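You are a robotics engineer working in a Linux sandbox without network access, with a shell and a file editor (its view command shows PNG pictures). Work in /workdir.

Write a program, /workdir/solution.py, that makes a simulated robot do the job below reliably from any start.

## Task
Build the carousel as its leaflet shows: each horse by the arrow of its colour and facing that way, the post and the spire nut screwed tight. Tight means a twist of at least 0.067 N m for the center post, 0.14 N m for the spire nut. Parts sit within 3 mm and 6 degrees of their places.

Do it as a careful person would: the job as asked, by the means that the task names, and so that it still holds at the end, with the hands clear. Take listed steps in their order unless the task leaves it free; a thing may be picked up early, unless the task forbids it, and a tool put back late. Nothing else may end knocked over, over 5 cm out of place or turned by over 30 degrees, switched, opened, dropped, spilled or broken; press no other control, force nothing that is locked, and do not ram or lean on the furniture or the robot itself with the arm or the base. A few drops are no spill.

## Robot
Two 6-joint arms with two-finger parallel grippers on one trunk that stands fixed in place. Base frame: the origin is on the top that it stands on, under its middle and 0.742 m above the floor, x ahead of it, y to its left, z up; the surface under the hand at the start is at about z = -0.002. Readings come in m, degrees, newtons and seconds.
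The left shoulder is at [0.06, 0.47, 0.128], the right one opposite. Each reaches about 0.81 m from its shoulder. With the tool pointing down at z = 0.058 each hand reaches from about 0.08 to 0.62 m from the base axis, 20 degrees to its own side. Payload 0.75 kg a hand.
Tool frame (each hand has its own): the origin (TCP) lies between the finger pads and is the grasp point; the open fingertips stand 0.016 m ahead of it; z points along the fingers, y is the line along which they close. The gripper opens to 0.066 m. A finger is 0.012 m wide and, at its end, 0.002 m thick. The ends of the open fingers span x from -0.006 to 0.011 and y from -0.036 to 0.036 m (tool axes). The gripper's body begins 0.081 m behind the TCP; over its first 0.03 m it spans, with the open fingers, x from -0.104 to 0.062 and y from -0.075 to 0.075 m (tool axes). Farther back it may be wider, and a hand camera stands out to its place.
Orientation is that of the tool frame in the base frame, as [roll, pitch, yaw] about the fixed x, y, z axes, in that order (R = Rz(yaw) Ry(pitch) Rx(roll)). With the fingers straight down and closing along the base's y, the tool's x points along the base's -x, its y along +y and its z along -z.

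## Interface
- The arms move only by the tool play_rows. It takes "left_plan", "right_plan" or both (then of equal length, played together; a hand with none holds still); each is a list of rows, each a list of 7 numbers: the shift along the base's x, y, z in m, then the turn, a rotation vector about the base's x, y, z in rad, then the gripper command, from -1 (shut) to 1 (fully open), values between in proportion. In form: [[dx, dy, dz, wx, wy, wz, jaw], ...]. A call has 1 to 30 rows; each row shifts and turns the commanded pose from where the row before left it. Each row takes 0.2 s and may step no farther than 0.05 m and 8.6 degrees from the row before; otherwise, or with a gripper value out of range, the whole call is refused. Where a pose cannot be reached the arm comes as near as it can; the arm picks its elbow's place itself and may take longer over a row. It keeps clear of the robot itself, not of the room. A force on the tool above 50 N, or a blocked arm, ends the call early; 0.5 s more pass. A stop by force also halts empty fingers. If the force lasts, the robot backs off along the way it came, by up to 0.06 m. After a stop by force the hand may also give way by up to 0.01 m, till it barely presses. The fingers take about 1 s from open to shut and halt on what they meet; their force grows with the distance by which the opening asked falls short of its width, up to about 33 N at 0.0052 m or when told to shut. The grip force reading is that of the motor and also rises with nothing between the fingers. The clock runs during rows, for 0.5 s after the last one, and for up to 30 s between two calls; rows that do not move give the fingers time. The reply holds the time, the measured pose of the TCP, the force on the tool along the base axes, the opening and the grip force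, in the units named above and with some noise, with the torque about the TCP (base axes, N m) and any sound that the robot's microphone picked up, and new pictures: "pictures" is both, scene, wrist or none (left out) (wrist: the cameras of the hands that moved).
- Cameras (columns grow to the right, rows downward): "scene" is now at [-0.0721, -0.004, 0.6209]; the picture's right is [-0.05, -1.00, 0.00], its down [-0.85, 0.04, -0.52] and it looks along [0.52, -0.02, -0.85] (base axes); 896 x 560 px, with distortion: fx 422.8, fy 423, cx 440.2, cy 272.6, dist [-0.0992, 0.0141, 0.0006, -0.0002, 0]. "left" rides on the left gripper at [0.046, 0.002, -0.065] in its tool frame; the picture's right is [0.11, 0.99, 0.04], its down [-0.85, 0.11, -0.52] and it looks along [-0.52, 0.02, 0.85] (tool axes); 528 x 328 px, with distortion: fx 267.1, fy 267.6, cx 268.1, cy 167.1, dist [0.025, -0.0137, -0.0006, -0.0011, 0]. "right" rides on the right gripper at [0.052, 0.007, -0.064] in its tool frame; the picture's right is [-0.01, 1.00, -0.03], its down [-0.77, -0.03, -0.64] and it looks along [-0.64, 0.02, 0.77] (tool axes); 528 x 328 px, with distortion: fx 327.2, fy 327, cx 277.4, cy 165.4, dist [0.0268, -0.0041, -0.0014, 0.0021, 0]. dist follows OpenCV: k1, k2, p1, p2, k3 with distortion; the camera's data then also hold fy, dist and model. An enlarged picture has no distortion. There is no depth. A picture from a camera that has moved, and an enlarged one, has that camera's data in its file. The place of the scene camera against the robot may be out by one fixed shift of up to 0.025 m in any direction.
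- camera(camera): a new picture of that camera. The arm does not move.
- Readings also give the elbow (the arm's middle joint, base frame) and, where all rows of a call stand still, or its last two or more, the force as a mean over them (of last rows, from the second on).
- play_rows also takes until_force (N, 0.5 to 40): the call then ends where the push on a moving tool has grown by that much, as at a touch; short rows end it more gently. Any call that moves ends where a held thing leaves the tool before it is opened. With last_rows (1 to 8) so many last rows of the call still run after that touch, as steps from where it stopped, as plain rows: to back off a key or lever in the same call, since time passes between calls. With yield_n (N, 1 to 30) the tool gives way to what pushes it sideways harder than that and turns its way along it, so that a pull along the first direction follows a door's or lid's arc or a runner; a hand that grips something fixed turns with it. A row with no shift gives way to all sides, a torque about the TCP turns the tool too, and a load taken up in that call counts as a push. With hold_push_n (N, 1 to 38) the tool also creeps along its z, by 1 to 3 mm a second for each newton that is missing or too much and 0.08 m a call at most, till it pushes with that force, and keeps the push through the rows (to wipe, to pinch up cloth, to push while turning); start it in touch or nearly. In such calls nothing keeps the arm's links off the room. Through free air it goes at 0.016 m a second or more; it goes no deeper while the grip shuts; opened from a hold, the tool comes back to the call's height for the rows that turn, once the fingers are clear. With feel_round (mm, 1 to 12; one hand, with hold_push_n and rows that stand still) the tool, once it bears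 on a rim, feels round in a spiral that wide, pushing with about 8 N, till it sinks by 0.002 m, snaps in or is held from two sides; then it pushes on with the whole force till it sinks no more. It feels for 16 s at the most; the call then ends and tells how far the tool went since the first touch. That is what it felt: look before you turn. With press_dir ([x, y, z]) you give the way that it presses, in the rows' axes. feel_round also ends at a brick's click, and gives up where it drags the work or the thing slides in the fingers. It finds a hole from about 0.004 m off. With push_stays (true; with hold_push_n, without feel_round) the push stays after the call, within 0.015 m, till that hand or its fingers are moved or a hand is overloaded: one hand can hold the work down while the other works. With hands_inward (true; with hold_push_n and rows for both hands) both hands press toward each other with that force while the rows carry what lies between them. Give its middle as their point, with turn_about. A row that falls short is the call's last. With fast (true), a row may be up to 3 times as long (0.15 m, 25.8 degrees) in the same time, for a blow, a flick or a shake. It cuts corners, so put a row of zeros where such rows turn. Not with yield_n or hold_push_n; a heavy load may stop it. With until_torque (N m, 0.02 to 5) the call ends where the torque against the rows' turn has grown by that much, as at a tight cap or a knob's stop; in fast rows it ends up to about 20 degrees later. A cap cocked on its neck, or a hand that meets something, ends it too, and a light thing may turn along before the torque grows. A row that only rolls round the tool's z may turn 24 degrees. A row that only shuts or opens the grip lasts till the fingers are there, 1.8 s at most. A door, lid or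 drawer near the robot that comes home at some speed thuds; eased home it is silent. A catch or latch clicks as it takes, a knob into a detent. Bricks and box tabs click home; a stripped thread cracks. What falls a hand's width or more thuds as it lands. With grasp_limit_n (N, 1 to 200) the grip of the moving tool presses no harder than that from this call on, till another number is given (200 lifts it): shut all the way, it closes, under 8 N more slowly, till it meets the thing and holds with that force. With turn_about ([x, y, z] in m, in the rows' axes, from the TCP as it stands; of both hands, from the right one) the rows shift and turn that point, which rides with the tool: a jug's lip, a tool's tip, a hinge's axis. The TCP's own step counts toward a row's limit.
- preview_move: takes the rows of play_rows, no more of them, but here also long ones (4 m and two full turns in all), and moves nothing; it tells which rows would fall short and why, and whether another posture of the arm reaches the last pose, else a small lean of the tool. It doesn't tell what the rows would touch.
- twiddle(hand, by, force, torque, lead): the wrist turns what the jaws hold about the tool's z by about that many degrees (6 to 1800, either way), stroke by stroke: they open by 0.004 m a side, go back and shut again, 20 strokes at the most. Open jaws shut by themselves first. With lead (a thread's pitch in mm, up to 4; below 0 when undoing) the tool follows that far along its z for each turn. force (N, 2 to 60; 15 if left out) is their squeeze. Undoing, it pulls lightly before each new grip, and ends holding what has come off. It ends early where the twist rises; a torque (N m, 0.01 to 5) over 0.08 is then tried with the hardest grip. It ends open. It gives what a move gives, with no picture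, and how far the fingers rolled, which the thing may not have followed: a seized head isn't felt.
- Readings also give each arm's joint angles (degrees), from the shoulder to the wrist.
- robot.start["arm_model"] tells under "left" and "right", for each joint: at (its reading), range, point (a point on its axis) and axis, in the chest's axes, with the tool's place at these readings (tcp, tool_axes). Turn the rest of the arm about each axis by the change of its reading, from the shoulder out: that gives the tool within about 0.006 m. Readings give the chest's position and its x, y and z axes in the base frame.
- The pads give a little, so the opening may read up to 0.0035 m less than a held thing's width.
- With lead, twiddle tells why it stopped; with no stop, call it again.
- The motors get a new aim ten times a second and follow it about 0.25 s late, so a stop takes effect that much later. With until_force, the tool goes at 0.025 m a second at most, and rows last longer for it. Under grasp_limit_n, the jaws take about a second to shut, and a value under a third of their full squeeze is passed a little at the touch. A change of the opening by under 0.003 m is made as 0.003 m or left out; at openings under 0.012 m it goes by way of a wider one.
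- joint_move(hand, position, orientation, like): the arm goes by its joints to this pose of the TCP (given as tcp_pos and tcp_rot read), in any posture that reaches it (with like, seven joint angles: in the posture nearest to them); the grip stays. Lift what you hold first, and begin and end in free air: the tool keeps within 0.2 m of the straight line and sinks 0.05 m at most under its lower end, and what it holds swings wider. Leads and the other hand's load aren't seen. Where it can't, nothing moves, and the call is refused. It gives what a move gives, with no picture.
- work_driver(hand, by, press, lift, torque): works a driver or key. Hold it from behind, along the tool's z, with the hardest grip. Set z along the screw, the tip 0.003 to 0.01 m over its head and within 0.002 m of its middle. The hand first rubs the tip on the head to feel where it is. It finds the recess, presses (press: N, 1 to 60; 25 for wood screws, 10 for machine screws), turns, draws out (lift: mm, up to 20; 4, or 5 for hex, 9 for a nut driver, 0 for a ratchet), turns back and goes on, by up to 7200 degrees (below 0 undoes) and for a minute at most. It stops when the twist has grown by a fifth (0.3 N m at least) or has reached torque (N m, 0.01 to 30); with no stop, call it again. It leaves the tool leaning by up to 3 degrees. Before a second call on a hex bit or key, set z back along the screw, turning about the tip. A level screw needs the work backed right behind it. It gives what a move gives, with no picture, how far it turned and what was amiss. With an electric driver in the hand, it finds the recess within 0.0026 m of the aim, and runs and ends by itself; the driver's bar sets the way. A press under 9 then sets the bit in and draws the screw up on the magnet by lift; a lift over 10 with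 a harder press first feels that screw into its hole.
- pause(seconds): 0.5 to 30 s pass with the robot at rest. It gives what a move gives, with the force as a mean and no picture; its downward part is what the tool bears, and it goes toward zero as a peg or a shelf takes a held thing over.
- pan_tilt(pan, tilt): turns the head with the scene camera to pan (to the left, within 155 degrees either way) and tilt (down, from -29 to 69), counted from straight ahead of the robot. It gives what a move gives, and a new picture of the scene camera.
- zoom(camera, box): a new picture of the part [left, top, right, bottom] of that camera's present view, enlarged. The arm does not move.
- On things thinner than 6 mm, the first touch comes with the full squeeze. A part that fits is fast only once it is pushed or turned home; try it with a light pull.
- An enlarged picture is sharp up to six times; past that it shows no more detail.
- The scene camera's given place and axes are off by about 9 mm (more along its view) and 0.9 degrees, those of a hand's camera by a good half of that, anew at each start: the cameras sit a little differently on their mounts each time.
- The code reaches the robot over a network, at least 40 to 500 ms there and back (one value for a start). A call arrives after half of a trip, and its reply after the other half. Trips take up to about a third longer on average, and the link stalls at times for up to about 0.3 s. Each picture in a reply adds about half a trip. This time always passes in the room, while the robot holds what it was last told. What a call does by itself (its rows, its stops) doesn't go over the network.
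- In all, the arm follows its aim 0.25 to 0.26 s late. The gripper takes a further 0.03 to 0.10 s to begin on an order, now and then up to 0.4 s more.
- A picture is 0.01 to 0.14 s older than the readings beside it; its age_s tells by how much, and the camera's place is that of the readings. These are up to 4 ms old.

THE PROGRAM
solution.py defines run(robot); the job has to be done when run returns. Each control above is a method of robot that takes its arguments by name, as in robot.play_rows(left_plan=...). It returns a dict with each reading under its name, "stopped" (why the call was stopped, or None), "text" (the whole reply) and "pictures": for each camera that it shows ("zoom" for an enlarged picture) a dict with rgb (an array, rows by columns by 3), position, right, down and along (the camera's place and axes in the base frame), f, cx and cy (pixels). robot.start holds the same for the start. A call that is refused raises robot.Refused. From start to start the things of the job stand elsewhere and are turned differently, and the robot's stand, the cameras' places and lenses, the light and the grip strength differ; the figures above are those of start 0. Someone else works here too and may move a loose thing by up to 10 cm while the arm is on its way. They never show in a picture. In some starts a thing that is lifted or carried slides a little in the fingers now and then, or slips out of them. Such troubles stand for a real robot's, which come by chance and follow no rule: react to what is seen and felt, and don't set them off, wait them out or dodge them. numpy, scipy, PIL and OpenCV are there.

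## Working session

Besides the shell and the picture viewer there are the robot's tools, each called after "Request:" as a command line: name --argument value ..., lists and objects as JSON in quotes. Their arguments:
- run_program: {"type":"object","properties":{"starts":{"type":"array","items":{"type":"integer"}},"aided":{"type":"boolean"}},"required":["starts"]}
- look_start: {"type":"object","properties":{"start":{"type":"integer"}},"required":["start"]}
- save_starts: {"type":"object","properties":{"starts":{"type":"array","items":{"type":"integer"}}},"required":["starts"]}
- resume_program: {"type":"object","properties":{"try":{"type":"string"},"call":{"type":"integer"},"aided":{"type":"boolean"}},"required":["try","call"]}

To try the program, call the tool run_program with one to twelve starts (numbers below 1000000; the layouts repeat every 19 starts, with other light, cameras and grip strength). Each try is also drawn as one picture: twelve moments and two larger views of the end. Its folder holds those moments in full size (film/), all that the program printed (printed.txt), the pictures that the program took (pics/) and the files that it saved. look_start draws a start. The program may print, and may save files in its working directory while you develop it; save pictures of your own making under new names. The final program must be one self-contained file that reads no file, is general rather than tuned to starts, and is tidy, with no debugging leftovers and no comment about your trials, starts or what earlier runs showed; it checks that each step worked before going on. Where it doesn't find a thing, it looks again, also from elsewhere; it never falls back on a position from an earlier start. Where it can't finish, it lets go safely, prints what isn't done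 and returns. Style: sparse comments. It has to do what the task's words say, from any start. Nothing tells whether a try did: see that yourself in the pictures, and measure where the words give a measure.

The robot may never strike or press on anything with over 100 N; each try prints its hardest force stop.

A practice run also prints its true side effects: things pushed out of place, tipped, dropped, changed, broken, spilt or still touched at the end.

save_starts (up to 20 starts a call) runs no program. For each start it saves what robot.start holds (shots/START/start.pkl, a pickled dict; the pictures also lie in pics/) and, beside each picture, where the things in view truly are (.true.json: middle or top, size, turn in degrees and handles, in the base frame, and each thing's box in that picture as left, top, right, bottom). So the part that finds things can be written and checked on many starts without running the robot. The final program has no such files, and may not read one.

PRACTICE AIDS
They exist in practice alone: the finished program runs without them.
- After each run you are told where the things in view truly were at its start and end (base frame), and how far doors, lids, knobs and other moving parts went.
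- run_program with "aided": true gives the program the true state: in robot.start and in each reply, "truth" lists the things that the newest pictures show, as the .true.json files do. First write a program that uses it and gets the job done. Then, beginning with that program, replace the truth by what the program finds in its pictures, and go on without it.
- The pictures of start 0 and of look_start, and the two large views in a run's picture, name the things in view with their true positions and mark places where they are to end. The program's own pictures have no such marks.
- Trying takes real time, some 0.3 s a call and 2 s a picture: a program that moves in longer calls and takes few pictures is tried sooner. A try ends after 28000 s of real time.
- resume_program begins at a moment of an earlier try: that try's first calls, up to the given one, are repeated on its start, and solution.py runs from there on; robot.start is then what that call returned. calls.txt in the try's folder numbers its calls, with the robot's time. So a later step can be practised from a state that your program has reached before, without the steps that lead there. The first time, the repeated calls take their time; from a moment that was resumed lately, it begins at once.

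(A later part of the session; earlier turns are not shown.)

```bash
cd /workdir && cat src/i_bench.py src/j_calib.py src/l_plan.py
```

```text
# ---------------------------------------------------------------- the robot among the things

def aimed(eye, at, roll=0):
    """The pose of a camera that looks at a point."""
    along = unit(at - eye)
    right = unit(np.cross(along, Z))
    return pose(np.column_stack([right, np.cross(along, right), along]) @ rz(roll), eye)


def leaning(p, azimuth, lean, roll=0):
    """A tool pose with the wrist leaning toward an azimuth. Without roll, the camera is on that side too."""
    return pose(rz(azimuth) @ ry(np.pi + lean) @ rz(np.pi + roll), p)


class Bench:
    def __init__(self, robot):
        self.robot = robot
        self.arms = [Arm(robot, side) for side in ("left", "right")]
        for arm, other in zip(self.arms, self.arms[::-1]):
            arm.camera, arm.other = Camera(robot, arm.side, arm), other
        self.scene = Camera(robot, "scene")
        self.things = {name: Thing(name) for name in THINGS}
        self.leaflet = Thing("leaflet")
        self.arrows = dict(zip(COLOURS, range(6)))
        self.table, self.outline, self.fences = -.004, None, []
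        self.calibrated = False
        self.failures, self.random = 0, np.random.default_rng(5)

    def whim(self, *size):
        """Random extra prices, so that a step that failed is tried in another way."""
        return .6 * self.failures * self.random.random(size)

    def standing(self, without=()):
        return [t for t in [*self.things.values(), self.leaflet] if t.found and t not in without and t.carrier not in self.arms]

    def slot(self, index, turn=0):
        return Place(self.things["base"], pose(rz(index * 60 * DEG)) @ pose(rz(np.pi / 2 + turn), 51.93 * X), 10)

    def home(self, part, short=0):
        """A part's place on the carousel, or so many millimetres short of it."""
        base, post = self.things["base"], self.things["post"]
        if part is post:
            return Place(base, pose(p=short * Z), 12 - short)
        if part.name not in STACK:
            return self.slot(self.arrows[part.name.split()[0]])
        if part.name == "drum":
            return Place(base, pose(), ROD_TOP, 104, POST, [post])
        below, height = self.things[list(STACK)[list(STACK).index(part.name) - 1]], STACK[part.name] + short
        at = pose(p=[*below.local[:2, 3] / Shape.mm, STACK[below.name]])
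        marks = Shape(TIP, *[placed(piece, at) for piece in below.kind.shape.pieces])
        return Place(base, pose(p=height * Z), ROD_TOP - height, None, marks, [post, below])

    def seats(self, part):
        """The free slots or holes that take a part."""
        seats, rack, holder = [], self.things["rack"], self.things["holder"]
        if part.name == "post":
            seats = [Place(holder, pose(p=6 * Z), 25)]
        elif part.name.endswith("horse"):
            for i, turn in itertools.product(range(6), (0, np.pi)):
                seats += [Place(rack, pose(rz(np.pi / 2 + turn), (46.1 * (i - 2.5), 0, 18.3)), 10), self.slot(i, turn)]
        taken = [t.T[:3, 3] for t in self.standing() if t.kind is part.kind]
        return [s for s in seats if s.holder.found and all(norm(s.T[:3, 3] - p) > .012 for p in taken)]

    def inland(self, P):
        """How far points lie inside the table's outline."""
        inward = unit(np.roll(self.outline, -1, 0) - self.outline)[:, ::-1] * [-1, 1]
        return np.min(P[..., :2] @ inward.T - np.sum(self.outline * inward, 1), -1)

    def limbs(self, arm, q=None):
        elbow, wrist, T = arm.kin.chain(arm.q if q is None else q)
        y = arm.gap / 2 / MM
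        fingers = [box((-x, min(s * y, s * (y + t)), low), (x, max(s * y, s * (y + t)), high)) for s in (-1, 1)
                   for x, t, low, high in ((9, 5, 6, 17), (13, 9, -6, 6), (20, 16, -28, -6), (30, 27, -81, -28))]
        body = [(A, half + 3, False) for A, half, _ in HAND]
        return stood(body + fingers, T, MM) + [rod(arm.kin.shoulder, elbow, .05), rod(elbow, wrist, .045),
                                               rod(wrist - .04 * T[:3, 2], wrist + .04 * T[:3, 2], .04),
                                               rod(elbow - .05 * Z, elbow + .05 * Z, .05)]

    def clutter(self, without=()):
        return MAST + [s for t in self.standing(without) for s in t.solids()]

    def space(self, arm, without=(), alone=False, besides=()):
        solids = self.clutter(without) + HEAD + self.fences + pedestal(arm.other) + list(besides)
        if not alone:
            solids += self.limbs(arm.other) + (arm.other.load.solids() if arm.other.load else [])
        load = balls_of(arm.load.solids(inv(arm.T) @ arm.load.T)) if arm.load else None
        return Space(arm, Solids(solids, self.table + .09 * (not self.calibrated)), arm.gap, load)

    def travel(self, arm, q, margin=.025):
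        """Go to some joint angles round everything, if need be after getting the other arm out of the way."""
        for part in (1, 1, .4):
            space = self.space(arm)
            if space.gap(q) >= min(margin * part, self.space(arm, alone=True).gap(q)):
                corners = space.route(arm.q, q, margin * part)
                if corners:
                    return arm.sweep(corners)
            if norm(q - self.rest(arm)) > .1:
                self.park(arm.other)
        raise Mishap(f"the {arm.side} arm has no free way")

    def rest(self, arm):
        return arm.kin.ik(leaning(arm.kin.shoulder * [1, 1.05, 1] + [.23, 0, .2], np.pi, 20 * DEG))

    def parked(self, arm):
        return norm(arm.q - self.rest(arm)) < .15

    def park(self, arm):
        if not self.parked(arm):
            self.travel(arm, self.rest(arm))

    def masks(self, arm, q, P):
        """How much of some points an arm would hide from the head."""
        return Solids(self.limbs(arm, q)).block(P, self.scene.T[:3, 3]).mean()

    def screen(self, without=()):
        """A test for points that the arms or the things hide in a view."""
        solids = Solids(self.clutter(without) + [s for arm in self.arms for s in self.limbs(arm) + pedestal(arm)]
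                        + [s for arm in self.arms if arm.load and arm.load not in without for s in arm.load.solids()])
        return lambda P, view: solids.block(P, view.eye)

    def arrow_costs(self, view, T):
        """How unlike each colour each arrow looks beside the wood, with the platform in pose T."""
        tints, screen, costs = tints_of(view), self.screen([self.things["base"]]), np.zeros((6, 6))
        spots = np.array([[(x, y, 0) for y in np.arange(-13, 2, .5)] for x in (63, 69.5)]) * Shape.mm
        for i in range(6):
            P = apply(T @ pose(rz(i * 60 * DEG)), spots)
            P = P[:, ~screen(P[0], view) & ~screen(P[1], view) & view.inside(view.project(P)).all(0)]
            if P.shape[1] > 8:
                arrow, wood = np.median(view.sample(view.project(P), tints), 1)
                costs[i] = [np.log1p(unlikeness(arrow - wood + TINTS["wood"], colour)) for colour in COLOURS]
        return costs

    def spun(self, low, high):
        """Whether the base has turned on the table, by an angle between these degrees. If so, its pose follows."""
        base = self.things["base"]
        middle, belief, screen = base.T[:3, 3], base.belief(3 * MM, .01 * MM, 1e-4, .5), self.screen([base])
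        view = self.scene.shot(middle, .095)
        still, other = (seek(ARROWS, base.T, view, belief, 5 * MM, MM, spin(base.T, middle, turns * DEG), screen, 2)
                        for turns in (np.arange(-2, 3), np.arange(low, high)))
        trace("  spun", other, float(still.share), offset(base.T, other.T)[5] / DEG)
        plain = other.share > max(still.share + .15, .55) and other.support > 20
        base.T = other.T if plain else base.T
        return plain

    def vantage(self, arm, points, rises, distances, cost=None, without=(), besides=()):
        """Joint angles from which the hand's camera sees the points, clear of everything and of some more solids."""
        points = np.reshape(points, (-1, 3))
        at, unmount, options = points.mean(0), inv(arm.mount), []
        for azimuth, (i, rise), (k, far), roll in itertools.product(
                np.arange(0, 360, 15) * DEG, enumerate(rises), enumerate(distances), np.arange(90, 271, 45) * DEG):
            way = heading(azimuth) * np.cos(rise * DEG) + Z * np.sin(rise * DEG)
            q = arm.solve(aimed(at + far * way, at, roll) @ unmount, 8 * DEG)
            if q is not None and abs(q[3]) < 100 * DEG:
                price = .3 * (i + k) + .2 * norm(q[[3, 5]]) + self.whim() + (cost(way) if cost else 0)
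                options.append((price, q, at + far * way))
        space = self.space(arm, besides=besides)
        screens = Solids(self.clutter(without) + self.limbs(arm.other) + list(besides))
        best = None
        for price, q, eye in sorted(options, key=lambda o: o[0]):
            if best and price > best[0]:
                break
            price += 4 * screens.block(points, eye).mean()
            if (not best or price < best[0]) and space.gap(q) > .025:
                best = price, q


# ---------------------------------------------------------------- calibration on the platform's marks

def slopes(f, x):
    r = f(x)
    return r, np.array([(f(x + 1e-6 * e) - r) / 1e-6 for e in np.eye(len(x))]).T


class Calibration:
    """Finds the arms' errors, the base's place and the kit's size from hand pictures of the platform."""
    SPREAD = np.r_[.03, .03, .006, .1, .04, np.tile(np.r_[[.006] * 3, [.01] * 3, [2 * DEG] * 3, [4 * DEG] * 3,
                                                          [.1 * DEG] * 2, [.4 * DEG] * 4], 2)]

    def __init__(self, bench):
        self.bench, self.base = bench, bench.things["base"]
        self.guess = pose(rz(yaw_of(self.base.T)), self.base.T[:3, 3])
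        self.x = np.zeros(41)
        self.x[4] = Shape.mm / MM - 1
        self.info = np.diag(self.SPREAD ** -2.)
        self.sightings, self.colours = [], np.zeros((6, 6))
        self.adopt()

    def columns(self, arm):
        return np.r_[0:5, np.arange(18) + 5 + 18 * self.bench.arms.index(arm)]

    def place(self, x):
        return nudged(self.guess, np.r_[x[:3], 0, 0, x[3]])

    def misfit(self, arm, read, seen):
        """How far a sighting lies from the base's place, and how that changes with the unknowns."""
        weight = arm.kin.weight(read)

        def miss(x):
            camera = arm.kin.fk(read + x[11:17] + x[17:] * weight) @ nudged(arm.bracket, x[5:11])
            return offset(self.place(x), camera @ pose(seen[:3, :3], seen[:3, 3] * (1 + x[4])))

        J = np.zeros((6, 41))
        r, J[:, self.columns(arm)] = slopes(miss, self.x[self.columns(arm)])
        return r, J

    def sighting(self, camera, T):
        seen = inv(camera) @ T
        return pose(seen[:3, :3], seen[:3, 3] * MM / Shape.mm)

    def weights(self, camera, spread):
        lever = np.eye(6)
        lever[:3, 3:] = np.cross(np.eye(3), self.base.T[:3, 3] - camera[:3, 3]).T
        return np.linalg.inv(spread + lever @ np.linalg.inv(stiffness(.25 * MM, .06 * DEG)) @ lever.T)

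    def adopt(self):
        for arm in self.bench.arms:
            arm.errors = self.x[self.columns(arm)[5:]].reshape(3, 6)
        self.base.T, Shape.mm = self.place(self.x), MM * (1 + self.x[4])

    def solve(self):
        """Returns how ill each sighting fits."""
        for _ in range(4):
            self.info, strains = np.diag(self.SPREAD ** -2.), []
            g = self.info @ self.x
            for arm, read, seen, W in self.sightings:
                r, J = self.misfit(arm, read, seen)
                strains.append(r @ W @ r)
                W = W / np.sqrt(1 + strains[-1] / 30)
                self.info, g = self.info + J.T @ W @ J, g + J.T @ W @ r
            self.x = self.x - np.linalg.solve(self.info, g)
        self.adopt()
        return strains

    def viewpoints(self, arm, count=60):
        random, space, middle = np.random.default_rng(1), self.bench.space(arm, alone=True), self.base.T[:3, 3]
        found = []
        for _ in range(6000):
            azimuth, roll, rise, far = random.uniform([-np.pi, -np.pi, .6, .2], [np.pi, np.pi, 1.5, .42])
            camera = aimed(middle + far * (heading(azimuth) * np.cos(rise) + Z * np.sin(rise)), middle, roll)
            q = arm.solve(camera @ inv(arm.mount), 10 * DEG)
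            if q is not None and abs(q[3]) < 70 * DEG and space.gap(q) > .055:
                J = self.misfit(arm, q, self.sighting(camera, self.base.T))[1]
                found.append((q, J.T @ self.weights(camera, np.linalg.inv(stiffness(.2 * MM, .15 * DEG))) @ J))
                if len(found) == count:
                    break
        return found

    def watch(self, arm):
        """Take one picture of the platform and learn from it."""
        camera, T = arm.camera.T, self.base.T
        J = self.misfit(arm, arm.read, self.sighting(camera, T))[1]
        spread = np.sqrt(np.diag(J @ np.linalg.solve(self.info, J.T)))
        shift, turn = spread[:3].max() + MM, spread[3:].max() + .01
        view = arm.camera.shot(T[:3, 3], .08 + 2.5 * shift)
        ray = unit(T[:3, 3] - view.eye)
        variants = [nudged(T, np.r_[min(a * shift, .02) * ray, b * turn * ray]) for a in (-1, 0, 1) for b in (-1, 0, 1)]
        fit = seek(PLATFORM, T, view, stiffness(3 * shift, 3 * turn), 2.5 * shift, min(2 * MM, shift / 2), variants,
                   self.bench.screen([self.base]))
        trace("cal", arm.side, fit, shift * 1000, offset(T, fit.T) * 1000)
        if fit.share > .7 and fit.support > 120:
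            self.colours += self.bench.arrow_costs(view, fit.T)
            self.sightings.append((arm, arm.read, self.sighting(camera, fit.T), self.weights(camera, fit.spread)))
            while max(strains := self.solve()) > 60:
                trace("outlier", np.array(strains).round())
                self.sightings.pop(int(np.argmax(strains)))

    def run(self, arm, count=9):
        choices = self.viewpoints(arm)
        for _ in range(min(2 * count, len(choices))):
            gains = [np.linalg.slogdet(self.info + H)[1] - .5 * norm(q - arm.q) for q, H in choices]
            self.bench.travel(arm, choices.pop(int(np.argmax(gains)))[0], .05)
            self.watch(arm)
            if sum(sighting[0] is arm for sighting in self.sightings) == count:
                trace("strains", int(sum(self.solve())), arm.errors[1] / DEG)
                return
        raise Mishap(f"the {arm.side} hand's camera doesn't find the platform")


# ---------------------------------------------------------------- choosing hands and grasps

LEANS = np.array([0, 10, 20, 30, 40, 50, 62, 75, 90, 105, 120]) * DEG
AZIMUTHS = np.arange(0, 360, 15) * DEG
REGRASP = 3.


def beyond(excess, scale):
    return (max(excess, 0) / scale) ** 2


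def awkwardness(arm, q):
    """A stretched arm is sloppy, and a wrist that is straight or far turned leaves no room for corrections."""
    return (beyond(60 * DEG + arm.kin.bend - q[2], 20 * DEG) + beyond(abs(q[4] - 72 * DEG) - 36 * DEG, 15 * DEG)
            + beyond(abs(q[3]), 130 * DEG) + beyond(abs(q[5]) - 110 * DEG, 70 * DEG))


class Planner:
    """Plans for a part among the things as they stand, or as they will when some more parts are at home."""

    def __init__(self, bench, part, ahead=()):
        self.bench, self.part = bench, part
        built = [s for t in ahead for s in t.solids(bench.home(t).T)]
        self.spaces = [Space(arm, bench.space(arm, [part, *ahead], True, built).solids, part.kind.opening) for arm in bench.arms]
        own, balls = Solids(part.solids(np.eye(4))), self.spaces[0].balls
        grasps = {(i, roll, k): Grasp(part.kind, AZIMUTHS[k], LEANS[i], roll * np.pi)
                  for i, roll, k in np.ndindex(len(LEANS), 2, len(AZIMUTHS))}
        self.grasps = {key: g for key, g in grasps.items() if own.gap(apply(g.T, balls[:, :3]), balls[:, 3]) > 1.5 * MM}

    def price(self, space, T, tool, back, free):
        """How bad it is to take the part from a pose, or to leave it there, with the tool like that."""
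        arm = space.arm
        qs = list(itertools.takewhile(lambda q: q is not None, map(arm.solve, [tool, shifted(tool, (free + .015) * Z), tool @ back])))
        if len(qs) < 3 or np.ptp(qs, axis=0).max() > 75 * DEG:
            return np.inf
        tips, rest = space.gaps(qs[0])
        if tips < .5 * MM or rest < 2 * MM or (rest := min(rest, space.gaps(qs[1])[1], space.gaps(qs[2])[1])) < 2 * MM:
            return np.inf
        return (max(awkwardness(arm, q) for q in qs) + beyond(4 * MM - tips, 3 * MM) + beyond(15 * MM - rest, 7 * MM)
                + .5 * self.bench.masks(arm, qs[1], T[:3, 3] + np.outer([free, free + .012], Z)))

    def prices(self, T, free):
        """For each arm, lean, roll and azimuth."""
        prices = np.full((2, len(LEANS), 2, len(AZIMUTHS)), np.inf)
        for (side, space), (key, grasp) in itertools.product(enumerate(self.spaces), self.grasps.items()):
            prices[side][key] = self.price(space, T, T @ grasp.T, grasp.back, free) + beyond(LEANS[key[0]], 80 * DEG)
        return prices + self.bench.whim(*prices.shape)

    def relays(self, later):
        """Places where the part can wait for another grasp: free seats, or clear spots on the table."""
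        bench, part = self.bench, self.part
        places = bench.seats(part)
        rests = [T for T in part.kind.rests if (not places if tilt_of(T) < .1 else tilt_of(part.T) > 1 or part.carrier in bench.arms)]
        P = np.array([(x, y, bench.table + .015) for x in np.arange(.05, .55, .02) for y in np.arange(-.4, .41, .02)])
        solids = Solids(bench.clutter([part]) + pedestal(bench.arms[0]) + pedestal(bench.arms[1]))
        room = np.min([solids.distances(P).min(1), solids.distances(P + .06 * Z).min(1), bench.inland(P)], 0)
        room = np.minimum(room, norm((P - bench.things["base"].T[:3, 3])[:, :2]) - .11)
        eye = bench.scene.T[:3, 3]
        room[solids.block(P, eye) | later.spaces[0].solids.block(P, eye - .2 * unit(eye - P)) | ~bench.scene.covers(P, 30)] = 0
        left, right = (np.abs(norm((P - arm.kin.shoulder)[:, :2]) - .4) for arm in bench.arms)
        for rest in rests:
            rest = pose(rest[:3, :3], rest[:3, 3] * Shape.mm)
            points = apply(rest @ inv(part.T), part.points()) * [1, 1, 0]
            spare = room - norm(points - points.mean(0)).max()
            for i in {np.argmax(np.minimum(spare, .07) - .3 * far - (spare < .02)) for far in (left, right, np.maximum(left, right))}:
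                if spare[i] > .02:
                    T = shifted(rest, P[i] - .015 * Z - points.mean(0))
                    places += [Place(None, V) for V in spin(T, P[i], np.arange(0, 6, 1.57 if tilt_of(T) > .1 else 6))]
        return places

    def leg(self, a, b):
        """The best way between two places with these prices: its price, arm, grasp and the part's turn on arrival."""
        both = np.array([a + np.roll(b, -n, -1) for n in range(len(AZIMUTHS) if self.part.kind.is_round else 1)])
        turn, side, *key = np.unravel_index(both.argmin(), both.shape)
        return both.min(), self.bench.arms[side], self.grasps.get(tuple(key)), AZIMUTHS[turn]

    def leg_in_hand(self, place):
        arm = self.part.carrier
        space, turns = self.spaces[self.bench.arms.index(arm)], AZIMUTHS if self.part.kind.is_round else [0]
        prices = [self.price(space, place.T, place.T @ pose(rz(a)) @ inv(self.part.local), arm.grasp.back, place.free) for a in turns]
        return min(prices), arm, arm.grasp, turns[np.argmin(prices)]

    def way(self, goal, later=None):
        """The first leg of the best way to a place: the arm, its grasp, the part's turn on arrival, and where it ends.

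        The last leg may be priced by the planner for a later time."""
        part, held = self.part, self.part.carrier in self.bench.arms
        places, prices, finals = [Place(None, part.T, part.sunk / Shape.mm), goal], [], []
        for direct in (True, False):
            places += [] if direct else self.relays(later or self)
            prices += [self.prices(place.T, place.free) for place in places[len(prices):]]
            finals = finals + [later.prices(place.T, place.free) for place in places[len(finals):]] if later else prices
            legs, costs = {}, np.zeros((len(places),) * 2)
            for i, j in itertools.product(range(len(places)), range(1, len(places))):
                table = finals if j == 1 else prices
                legs[i, j] = self.leg_in_hand(places[j]) if held and i == 0 else self.leg(table[i], table[j])
                costs[j, i] = np.inf if held and later and (i, j) == (0, 1) else legs[i, j][0] + REGRASP
            totals, after = dijkstra(costs, indices=1, return_predecessors=True)
            if totals[0] < 2.2 * REGRASP:
                break
        if np.isinf(totals[0]):
            return None
        trace("plan", part.name, totals[0] - REGRASP, legs[0, after[0]][1].side, "lean %d" % round(180 - tilt_of(legs[0, after[0]][2].T) / DEG), "relay" * int(after[0] > 1))
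        return *legs[0, after[0]][1:], places[after[0]]

    def refuge(self):
        """The best leg to anywhere that the held part can be left."""
        legs = [(*self.leg_in_hand(place), place) for place in self.relays(self)]
        price, *leg = min(legs, key=lambda leg: leg[0] + 3 * self.bench.whim(), default=[np.inf])
        return leg if price < np.inf else None

    def strokes(self):
        """The arm, lean, roll and the first and last azimuth for turning the upright part clockwise."""
        prices = self.prices(pose(p=self.part.T[:3, 3]), -.01)
        options = [(prices[side, i, roll, k - np.arange(count + 1)].max() + 6 / count + count * LEANS[i] ** 2 / 4,
                    side, LEANS[i], roll * np.pi, AZIMUTHS[k], AZIMUTHS[k] - AZIMUTHS[count])
                   for side, i, roll, k in np.argwhere(prices < 10) for count in range(2, 11)]
        price, side, *stroke = min(options, default=(np.inf, 0))
        if np.isinf(price):
            raise Mishap(f"no hand can turn the {self.part.name}")
        trace("strokes", price, side, np.array(stroke) / DEG)
        return self.bench.arms[side], *stroke
```

```bash
cd /workdir && cat src/k_survey.py
```

```text
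# ---------------------------------------------------------------- finding the things

def filling(shape, points, count=40):
    """Points spread through a shape, and its outermost points."""
    random = np.random.default_rng(2)
    P = random.uniform(points.min(0), points.max(0), (40000, 3))
    P = P[shape.depth(np.eye(4), P) > 0]
    ways = random.normal(size=(60, 3)) / P.std(0)
    return P[:count], P[np.unique(np.argmax(P @ ways.T, 0))]


def surround(px, margin):
    """For each set of pixels, a ring round it."""
    ways = np.array([heading(a)[:2] for a in np.arange(0, 360, 30) * DEG])
    ring = np.take_along_axis(px, np.argmax(px @ ways.T, 1)[..., None], 1) + margin * ways
    return np.hstack([ring, (ring + np.roll(ring, 1, 1)) / 2])


class Overview:
    """A wide picture, in which colours suggest where a thing may be."""

    def __init__(self, bench, camera):
        self.bench, self.camera, self.view = bench, camera, camera.shot()
        self.px = np.stack(np.meshgrid(*[np.arange(1, n, 3.) for n in self.view.size]), -1)
        self.ground = self.view.on_level(self.px, bench.table)
        self.near = norm(self.ground[..., :2] - [.2, 0]) < .85
        tints = tints_of(self.view)
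        middle = self.bare() & (norm((self.ground[..., :2] - [.27, 0]) * [2, 1]) < .4)
        seen = self.view.sample(self.px, tints)[middle if middle.sum() > 200 else self.near]
        self.cloth = np.median(seen, 0)
        self.cloth = np.median(seen[np.argsort(norm(seen - self.cloth))[:len(seen) // 2]], 0)
        self.tints = tints - self.cloth
        self.light, self.chroma = self.tints[..., 2], norm(self.tints[..., :2])
        detail = cv2.GaussianBlur(np.abs(self.light - cv2.GaussianBlur(self.light, (0, 0), 2)), (0, 0), 1)
        self.odd = np.clip(np.maximum(self.chroma, detail) / .07 - 1, 0, 1)

    def bare(self):
        """Where neither the robot nor a known thing is in the way."""
        screen, rays = self.bench.screen(), self.ground - self.view.eye
        return ~np.array([screen(P, self.view) for P in self.view.eye + rays / np.maximum(norm(rays)[..., None] / 1.2, 1)])

    def table(self):
        tints = self.view.sample(self.px, cv2.GaussianBlur(self.tints, (0, 0), 2))
        labels = ndimage.label(ndimage.binary_opening(self.near & (norm(tints * [1, 1, .14]) < .1), iterations=2))[0]
        sizes = np.bincount(labels.ravel())
        return self.ground[(labels > 0) & (sizes[labels] > .1 * sizes[1:].max())]

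    def likeness(self, tints):
        """How much each pixel stands out from the table, in one of some colours."""
        like = np.minimum(2 * np.exp(-.5 * np.min([unlikeness(self.tints, name) for name in tints], 0)), 1)
        return ndimage.grey_closing(self.odd * (.4 + .6 * like), 7)

    def masked(self, image, mask):
        mask = cv2.resize(ndimage.binary_erosion(mask).astype(np.float32), self.view.size)
        return np.dstack([image * mask, mask]).astype(np.float32)

    def leaflet(self):
        """The pose in which a board of about the leaflet's size covers most print and least else, after its score."""
        ink = (ndimage.grey_closing(self.light, 5) - self.light > .07) & (ndimage.minimum_filter(self.chroma, 5) > .1)
        page = ndimage.maximum_filter(ndimage.grey_closing(ink, 45), 13) * self.likeness(["cream"])
        gains = self.masked(page ** 3 - .33, self.bare())
        board = apply(SLANT, [(0, y, z) for z in np.arange(10, 300, 20) for y in np.linspace(-201, 201, 20)]) * MM

        def place(x, y, turn):
            return pose(rz(np.arctan2(y, x) + turn), (x, y, self.bench.table))

        def loss(tried):
            P = np.array([apply(place(*at), board * size) for *at, size in tried.T])
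            rays, normals = P - self.view.eye, np.cross(P[:, [19]] - P[:, :1], P[:, [-1]] - P[:, :1])
            areas = np.maximum(np.sum(rays * normals, 2), 0) / norm(rays) ** 3
            return -np.mean(self.view.sample(self.view.project(P), gains)[..., 0] * areas, 1)

        best = differential_evolution(loss, [(-.3, .8), (-.45, .45), (-1.2, 1.2), (.95, 1.05)], maxiter=80, popsize=120,
                                      tol=.002, seed=0, polish=False, updating="deferred", vectorized=True)
        return -best.fun, place(*best.x[:3])

    def suggest(self, thing, shape, tints, level):
        """Poses on a level, and their middles, that put a shape where the picture has its colours; the best first."""
        bench = self.bench
        maps = self.masked(self.likeness(tints), (self.bare() | (level > bench.table)) & (bench.inland(self.ground) > 0))
        px = np.argwhere(cv2.GaussianBlur(maps[..., 0], (0, 0), 2) > .2)[:, ::-1]
        px = np.random.default_rng(3).permutation(px)[:3000]
        inner, outer = filling(shape, apply(inv(thing.T), thing.points()))
        finds = []
        for k, rest in enumerate(thing.kind.rests if len(px) else []):
            rest = pose(rest[:3, :3], rest[:3, 3] * Shape.mm + level * Z)
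            middle = apply(rest, inner.mean(0))
            at = self.view.on_level(px, middle[2])
            share = thing.kind.symmetry if tilt_of(rest) < .1 else 1
            for T in spin(shifted(rest, -middle), 0 * Z, np.arange(0, 360 * share + 1, 9) * DEG):
                a, b = (self.view.project(at[:, None] + apply(T, P)) for P in (inner, outer))
                a, b = (self.view.sample(px, maps).mean(1) for px in (np.hstack([a, surround(b, -2)]), surround(b, 5)))
                score = a[:, 0] / (a[:, 1] + .35) - .6 * b[:, 0] / (b[:, 1] + .35) - .07 * k
                score[bench.inland(at) < 0] = 0
                finds += [(score[i], shifted(T, at[i]), at[i]) for i in np.argsort(-score)[:500] if score[i] > .15]
        finds.sort(key=lambda f: -f[0])
        apart = max(1.5 * norm(inner.std(0)[:2]), .015)
        solids = Solids(bench.clutter([bench.leaflet]) + [s for arm in bench.arms for s in pedestal(arm)])
        while finds:
            score, T, middle = finds.pop(0)
            if solids.distances(apply(T, outer)).min() > -.012:
                trace("  suggest", thing.name, float(score), middle * 1000)
                yield T, middle
                finds = [f for f in finds if norm(f[2] - middle) > apart or abs(f[1][2, :3] - T[2, :3]).max() > .1]


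class Survey:
    def __init__(self, bench):
        self.bench, self.base = bench, bench.things["base"]
        self.before, self.leaflet_score = None, 0.

    def fence(self, overview):
        """There may be walls, so the hands stay over the table and the robot's own feet."""
        def outline(P):
            return cv2.approxPolyDP(cv2.convexHull(P[:, :2].astype(np.float32)), .015, True)[:, 0].astype(float)

        bench, table = self.bench, overview.table()
        own = [c + .19 * heading(a) for a in np.arange(8) * np.pi / 4
               for arm in bench.arms for c in (arm.kin.shoulder - .1 * X, arm.kin.shoulder + .18 * X)]
        bench.outline, corners = outline(table), outline(np.vstack([table, own]))
        bench.fences = [s for a, b in zip(corners, np.roll(corners, -1, 0)) for s in stood(
            [box((0, -.2, -.1), (norm(b - a), 0, 1))], pose(rz(np.arctan2(*(b - a)[::-1])), [*a, 0]), 1)]

    def built(self, thing):
        """A thing's shape and colours, with the round parts that are on it if it is the base."""
        if thing is not self.base:
            return thing.kind.shape, thing.kind.tints + thing.name.split()[:-1]
        parts = [t for t in self.bench.standing() if t.carrier is thing and t.kind.is_round]
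        pieces = [placed(p, pose(t.local[:3, :3], t.local[:3, 3] / Shape.mm)) for t in parts for p in t.kind.shape.pieces]
        return Shape(PLINTH, *PLATFORM.pieces, *pieces), [name for t in [thing] + parts for name in t.kind.tints]

    def match(self, thing, view, reach, variants=None, lift=1.5 * MM):
        """Fit a thing near its present pose, to within reach."""
        screen = self.bench.screen([t for t in self.bench.things.values() if thing in (t, t.carrier)])
        shape, grain = self.built(thing)[0], MM * (1 + (np.ptp(thing.points(), axis=0)[:2].max() > .1))
        tilt = min(10 * lift, .02)
        loose = stiffness([reach, reach, lift], [tilt, tilt, 3 if variants else .1])
        thing.T = seek(shape, thing.T, view, loose, reach, grain, variants, screen).T
        fit = Fit(shape, thing.T, [view], thing.belief(3 * MM, lift / 2, tilt / 2, .03), 2 * grain, screen)
        trace("  match", thing.name, fit, fit.T[:3, 3] * 1000, "yaw %.0f" % (yaw_of(fit.T) / DEG))
        thing.T = fit.T
        return fit

    def play(self, thing):
        """How far a thing's height may be off. What stands on the table is level with it."""
        return 1.5 * MM if thing.carrier or tilt_of(thing.T) > .1 else .02 * MM

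    def face_arrows(self, view):
        """The platform's outline repeats six times round; the arrows' colours tell how the base is turned."""
        costs, places = self.bench.arrow_costs(view, self.base.T), np.array([self.bench.arrows[c] for c in COLOURS])
        turn = np.argmin([costs[(places + k) % 6, range(6)].sum() + 2 * (k > 0) for k in range(6)])
        trace('  arrows', costs.argmin(1), costs.min(1), turn)
        self.base.T = self.base.T @ pose(rz(turn * 60 * DEG))

    def on_level(self, thing, overview, level, tries):
        shape, tints = self.built(thing)
        for T, middle in itertools.islice(overview.suggest(thing, shape, tints, level), tries):
            thing.T = T
            radius = norm(thing.points() - middle).max()
            share = thing.kind.symmetry if tilt_of(T) < .1 else 1
            variants = spin(T, middle, np.arange(-np.pi * share, np.pi * share, (2 * MM + .03 * radius) / radius))
            view, lift = overview.camera.shot(middle, 1.1 * radius + .015), self.play(thing)
            if not self.bench.calibrated:
                lift = .05 if thing is self.base else .008
                if thing is self.base:
                    variants = [shifted(V, k * (middle - view.eye)) for V in variants for k in np.linspace(-.12, .12, 9)]
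            fit = self.match(thing, view, .012 + .15 * radius, variants, lift)
            if fit.share > .5 and fit.support > 45:
                if thing is self.base:
                    self.face_arrows(view)
                return True
        return False

    def in_seats(self, parts, seats, overview):
        """Look for lost parts of one kind in some seats. Horses are told apart by the colours of their bodies."""
        probe, finds, views = parts[0], [], {}
        for seat in seats:
            probe.T = seat.T
            key = tuple(seat.T[:3, 3].round(3))
            views[key] = view = views.get(key) or overview.camera.shot(probe.points(), .012)
            fit = self.match(probe, view, 4 * MM)
            if fit.share > .45 and fit.support > 40:
                coat = view.sample(view.project(apply(fit.T, COAT * Shape.mm)), tints_of(view)) - overview.cloth
                finds.append((fit.share, key, seat, fit.T, coat))
        finds = list({f[1]: f for f in sorted(finds, key=lambda f: f[0])}.values())
        costs = [[(np.log1p(unlikeness(coat, p.name.split()[0])).mean() if p.name in HORSES else 0) - 5 * share
                  for share, *_, coat in finds] for p in parts]
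        for i, k in zip(*linear_sum_assignment(np.reshape(costs, (len(parts), -1)))):
            seat, parts[i].T, parts[i].found = finds[k][2], finds[k][3], True
            parts[i].pass_to(seat.holder, seat.free)
            trace("  seated", parts[i].name, np.median(finds[k][4], 0), np.array(costs)[:, k] - costs[i][k])

    def search(self, overview, names, tries=4):
        """Look for those of some things that are lost. Returns the names of those that still are."""
        bench = self.bench
        for thing in map(bench.things.get, names):
            for holder in ("rack", "holder", "base") if bench.calibrated else ():
                seats = bench.seats(thing) + [seat for seat in thing.headed if thing.name not in HORSES]
                if not thing.found:
                    self.in_seats([t for t in bench.things.values() if t.kind is thing.kind and not t.found],
                                  [seat for seat in seats if seat.holder.name == holder], overview)
            levels = [bench.table] + [self.base.T[2, 3]] * bool(thing.headed)
            thing.found = thing.found or any(self.on_level(thing, overview, level, tries) for level in levels)
        return [name for name in names if not bench.things[name].found]

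    def turn_head(self, pan, tilt):
        self.bench.scene.lens = View(self.bench.robot.pan_tilt(pan=pan, tilt=tilt)["pictures"]["scene"])

    def find_leaflet(self, overview):
        leaflet, known = self.bench.leaflet, self.bench.leaflet.found
        leaflet.found = False
        score, T = overview.leaflet()
        trace("leaflet %.3f" % score, T[:2, 3] * 1000, yaw_of(T) / DEG)
        if score > max(.7 * self.leaflet_score, .015):
            leaflet.T, self.leaflet_score, known = T, score, True
        leaflet.found = known

    def first(self):
        """Find the big things roughly, and leave the head turned so that it sees them."""
        bench, post = self.bench, self.bench.things["post"]
        ahead = bench.robot.start["head pan, tilt"]
        for turn in (ahead, (0, 48), (0, 69), (60, 69), (-60, 69)):
            if self.leaflet_score < .035:
                self.turn_head(*turn)
                self.find_leaflet(Overview(bench, bench.scene))
        for turn in (ahead, (0, 60), (-25, 58), (25, 58), (0, 69)):
            self.turn_head(*turn)
            for thing in bench.things.values():
                thing.found = False
            overview = Overview(bench, bench.scene)
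            self.fence(overview)
            if self.search(overview, ["base"]):
                continue
            eye, at = overview.view.eye, self.base.T[:3, 3]
            scale = (eye[2] - bench.table) / (eye[2] - at[2] + 59 * Shape.mm)
            self.base.T, Shape.mm = shifted(self.base.T, (scale - 1) * (at - eye)), Shape.mm * scale
            if len(self.search(overview, ["disc", "canopy", "rack", "holder"])) < 2 and bench.seats(post):
                post.T, post.found = bench.seats(post)[0].T, True
                return
        raise Mishap("the kit isn't in sight")

    def register(self, rough):
        """Put the head's camera right by the platform, which it saw in a rough pose and the hands have measured."""
        scene = self.bench.scene
        view = scene.shot(self.base.T[:3, 3], .13)
        variants = [shifted(self.base.T, k * (self.base.T[:3, 3] - view.eye)) for k in (-.04, -.02, 0, .02, .04)]
        fit = seek(PLATFORM, self.base.T, view, stiffness(.03, .03), .05, 2 * MM, variants, self.bench.screen([self.base]))
        trace("scene", fit, mmdeg(offset(self.base.T, fit.T)), Shape.mm * 1000, 600 * norm(swing(*unit([rough[:3, 3] - view.eye, fit.T[:3, 3] - view.eye]))))
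        if fit.share < .6 or norm(swing(*unit([rough[:3, 3] - view.eye, fit.T[:3, 3] - view.eye]))) > .002:
            raise Mishap("the head and the hands don't agree on the platform")
        scene.fix = inv(scene.lens.told) @ self.base.T @ inv(fit.T) @ view.T
        self.bench.table, self.bench.calibrated = self.base.T[2, 3] - 59 * Shape.mm, True
        for thing in self.bench.things.values():
            thing.found = thing is self.base
        self.bench.leaflet.T = scene.T @ inv(view.T) @ self.bench.leaflet.T

    def recheck(self, thing):
        """Whether a thing is still where it was. What the hands measured stays, unless it has plainly shifted."""
        if thing is self.base:
            self.bench.spun(-30, 30)
        T, view = thing.T, self.bench.scene.shot(thing.points(), .015)
        fit = self.match(thing, view, 5 * MM if thing.carrier else 10 * MM, None, self.play(thing))
        seen, miss = fit.count > (120 if thing.name in HORSES else 60), offset(T, fit.T)
        if not seen or thing.carrier or fit.share < .5 or (norm(miss[:3]) < 3 * MM and norm(miss[3:]) < 3 * DEG):
            thing.T = T
        if thing is self.base and fit.share > .5:
            self.face_arrows(view)
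        return not seen or fit.share > (.36 if thing.carrier is self.base else .42 if thing.carrier else .5)

    def covered(self, thing):
        """Whether later parts hide and hold a part of the carousel."""
        stack = [self.bench.things[name] for name in STACK]
        above = stack[stack.index(thing) + 1 if thing in stack else 1:]
        return thing.carrier is self.base and any(t.carrier is self.base for t in above)

    def look_closer(self, lost):
        """Search with the hands' cameras, first where the things were last."""
        bench = self.bench
        spots = [t.last for t in lost if t.last is not None] + [np.array([x, y, 0]) for x in (.4, .18) for y in (0, .3, -.3)]
        for spot in spots:
            for arm in sorted(bench.arms, key=lambda a: norm(a.kin.shoulder - spot)):
                if not arm.load and not all(t.found for t in lost):
                    q = bench.vantage(arm, [*spot[:2], bench.table + .03], (80, 60, 45), (.33, .39))
                    if q is not None:
                        arm.grip(Arm.OPEN)
                        bench.travel(arm, q, .04)
                        self.search(Overview(bench, arm.camera), THINGS, 3)
                        bench.park(arm)
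        for thing in lost:
            thing.sought = True

    def refresh(self, needed, doubted=()):
        """With the arms drawn back, see what has changed, and find it again."""
        bench = self.bench
        for arm in bench.arms:
            bench.park(arm)
        overview = Overview(bench, bench.scene)
        if self.before is None:
            self.fence(overview)
            self.find_leaflet(overview)
        else:
            changed = (norm(cv2.GaussianBlur(overview.tints - self.before, (0, 0), 1)) > .2).astype(np.float32)
            for thing in bench.standing():
                P = apply(thing.T, np.vstack(filling(thing.kind.shape, apply(inv(thing.T), thing.points()))))
                share = overview.view.sample(overview.view.project(P), changed).mean()
                if thing is bench.leaflet:
                    if share > .1:
                        self.find_leaflet(overview)
                elif (share > .05 or thing in doubted) and (thing.carrier or thing).found and not self.covered(thing):
                    if not self.recheck(thing):
                        thing.lose()
        self.before = overview.tints
        self.search(overview, THINGS)
        self.look_closer([t for t in bench.things.values() if not t.found and (t in needed or not t.sought)])
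        for thing in needed:
            if not thing.found:
                raise Mishap(f"the {thing.name} isn't to be found")
```

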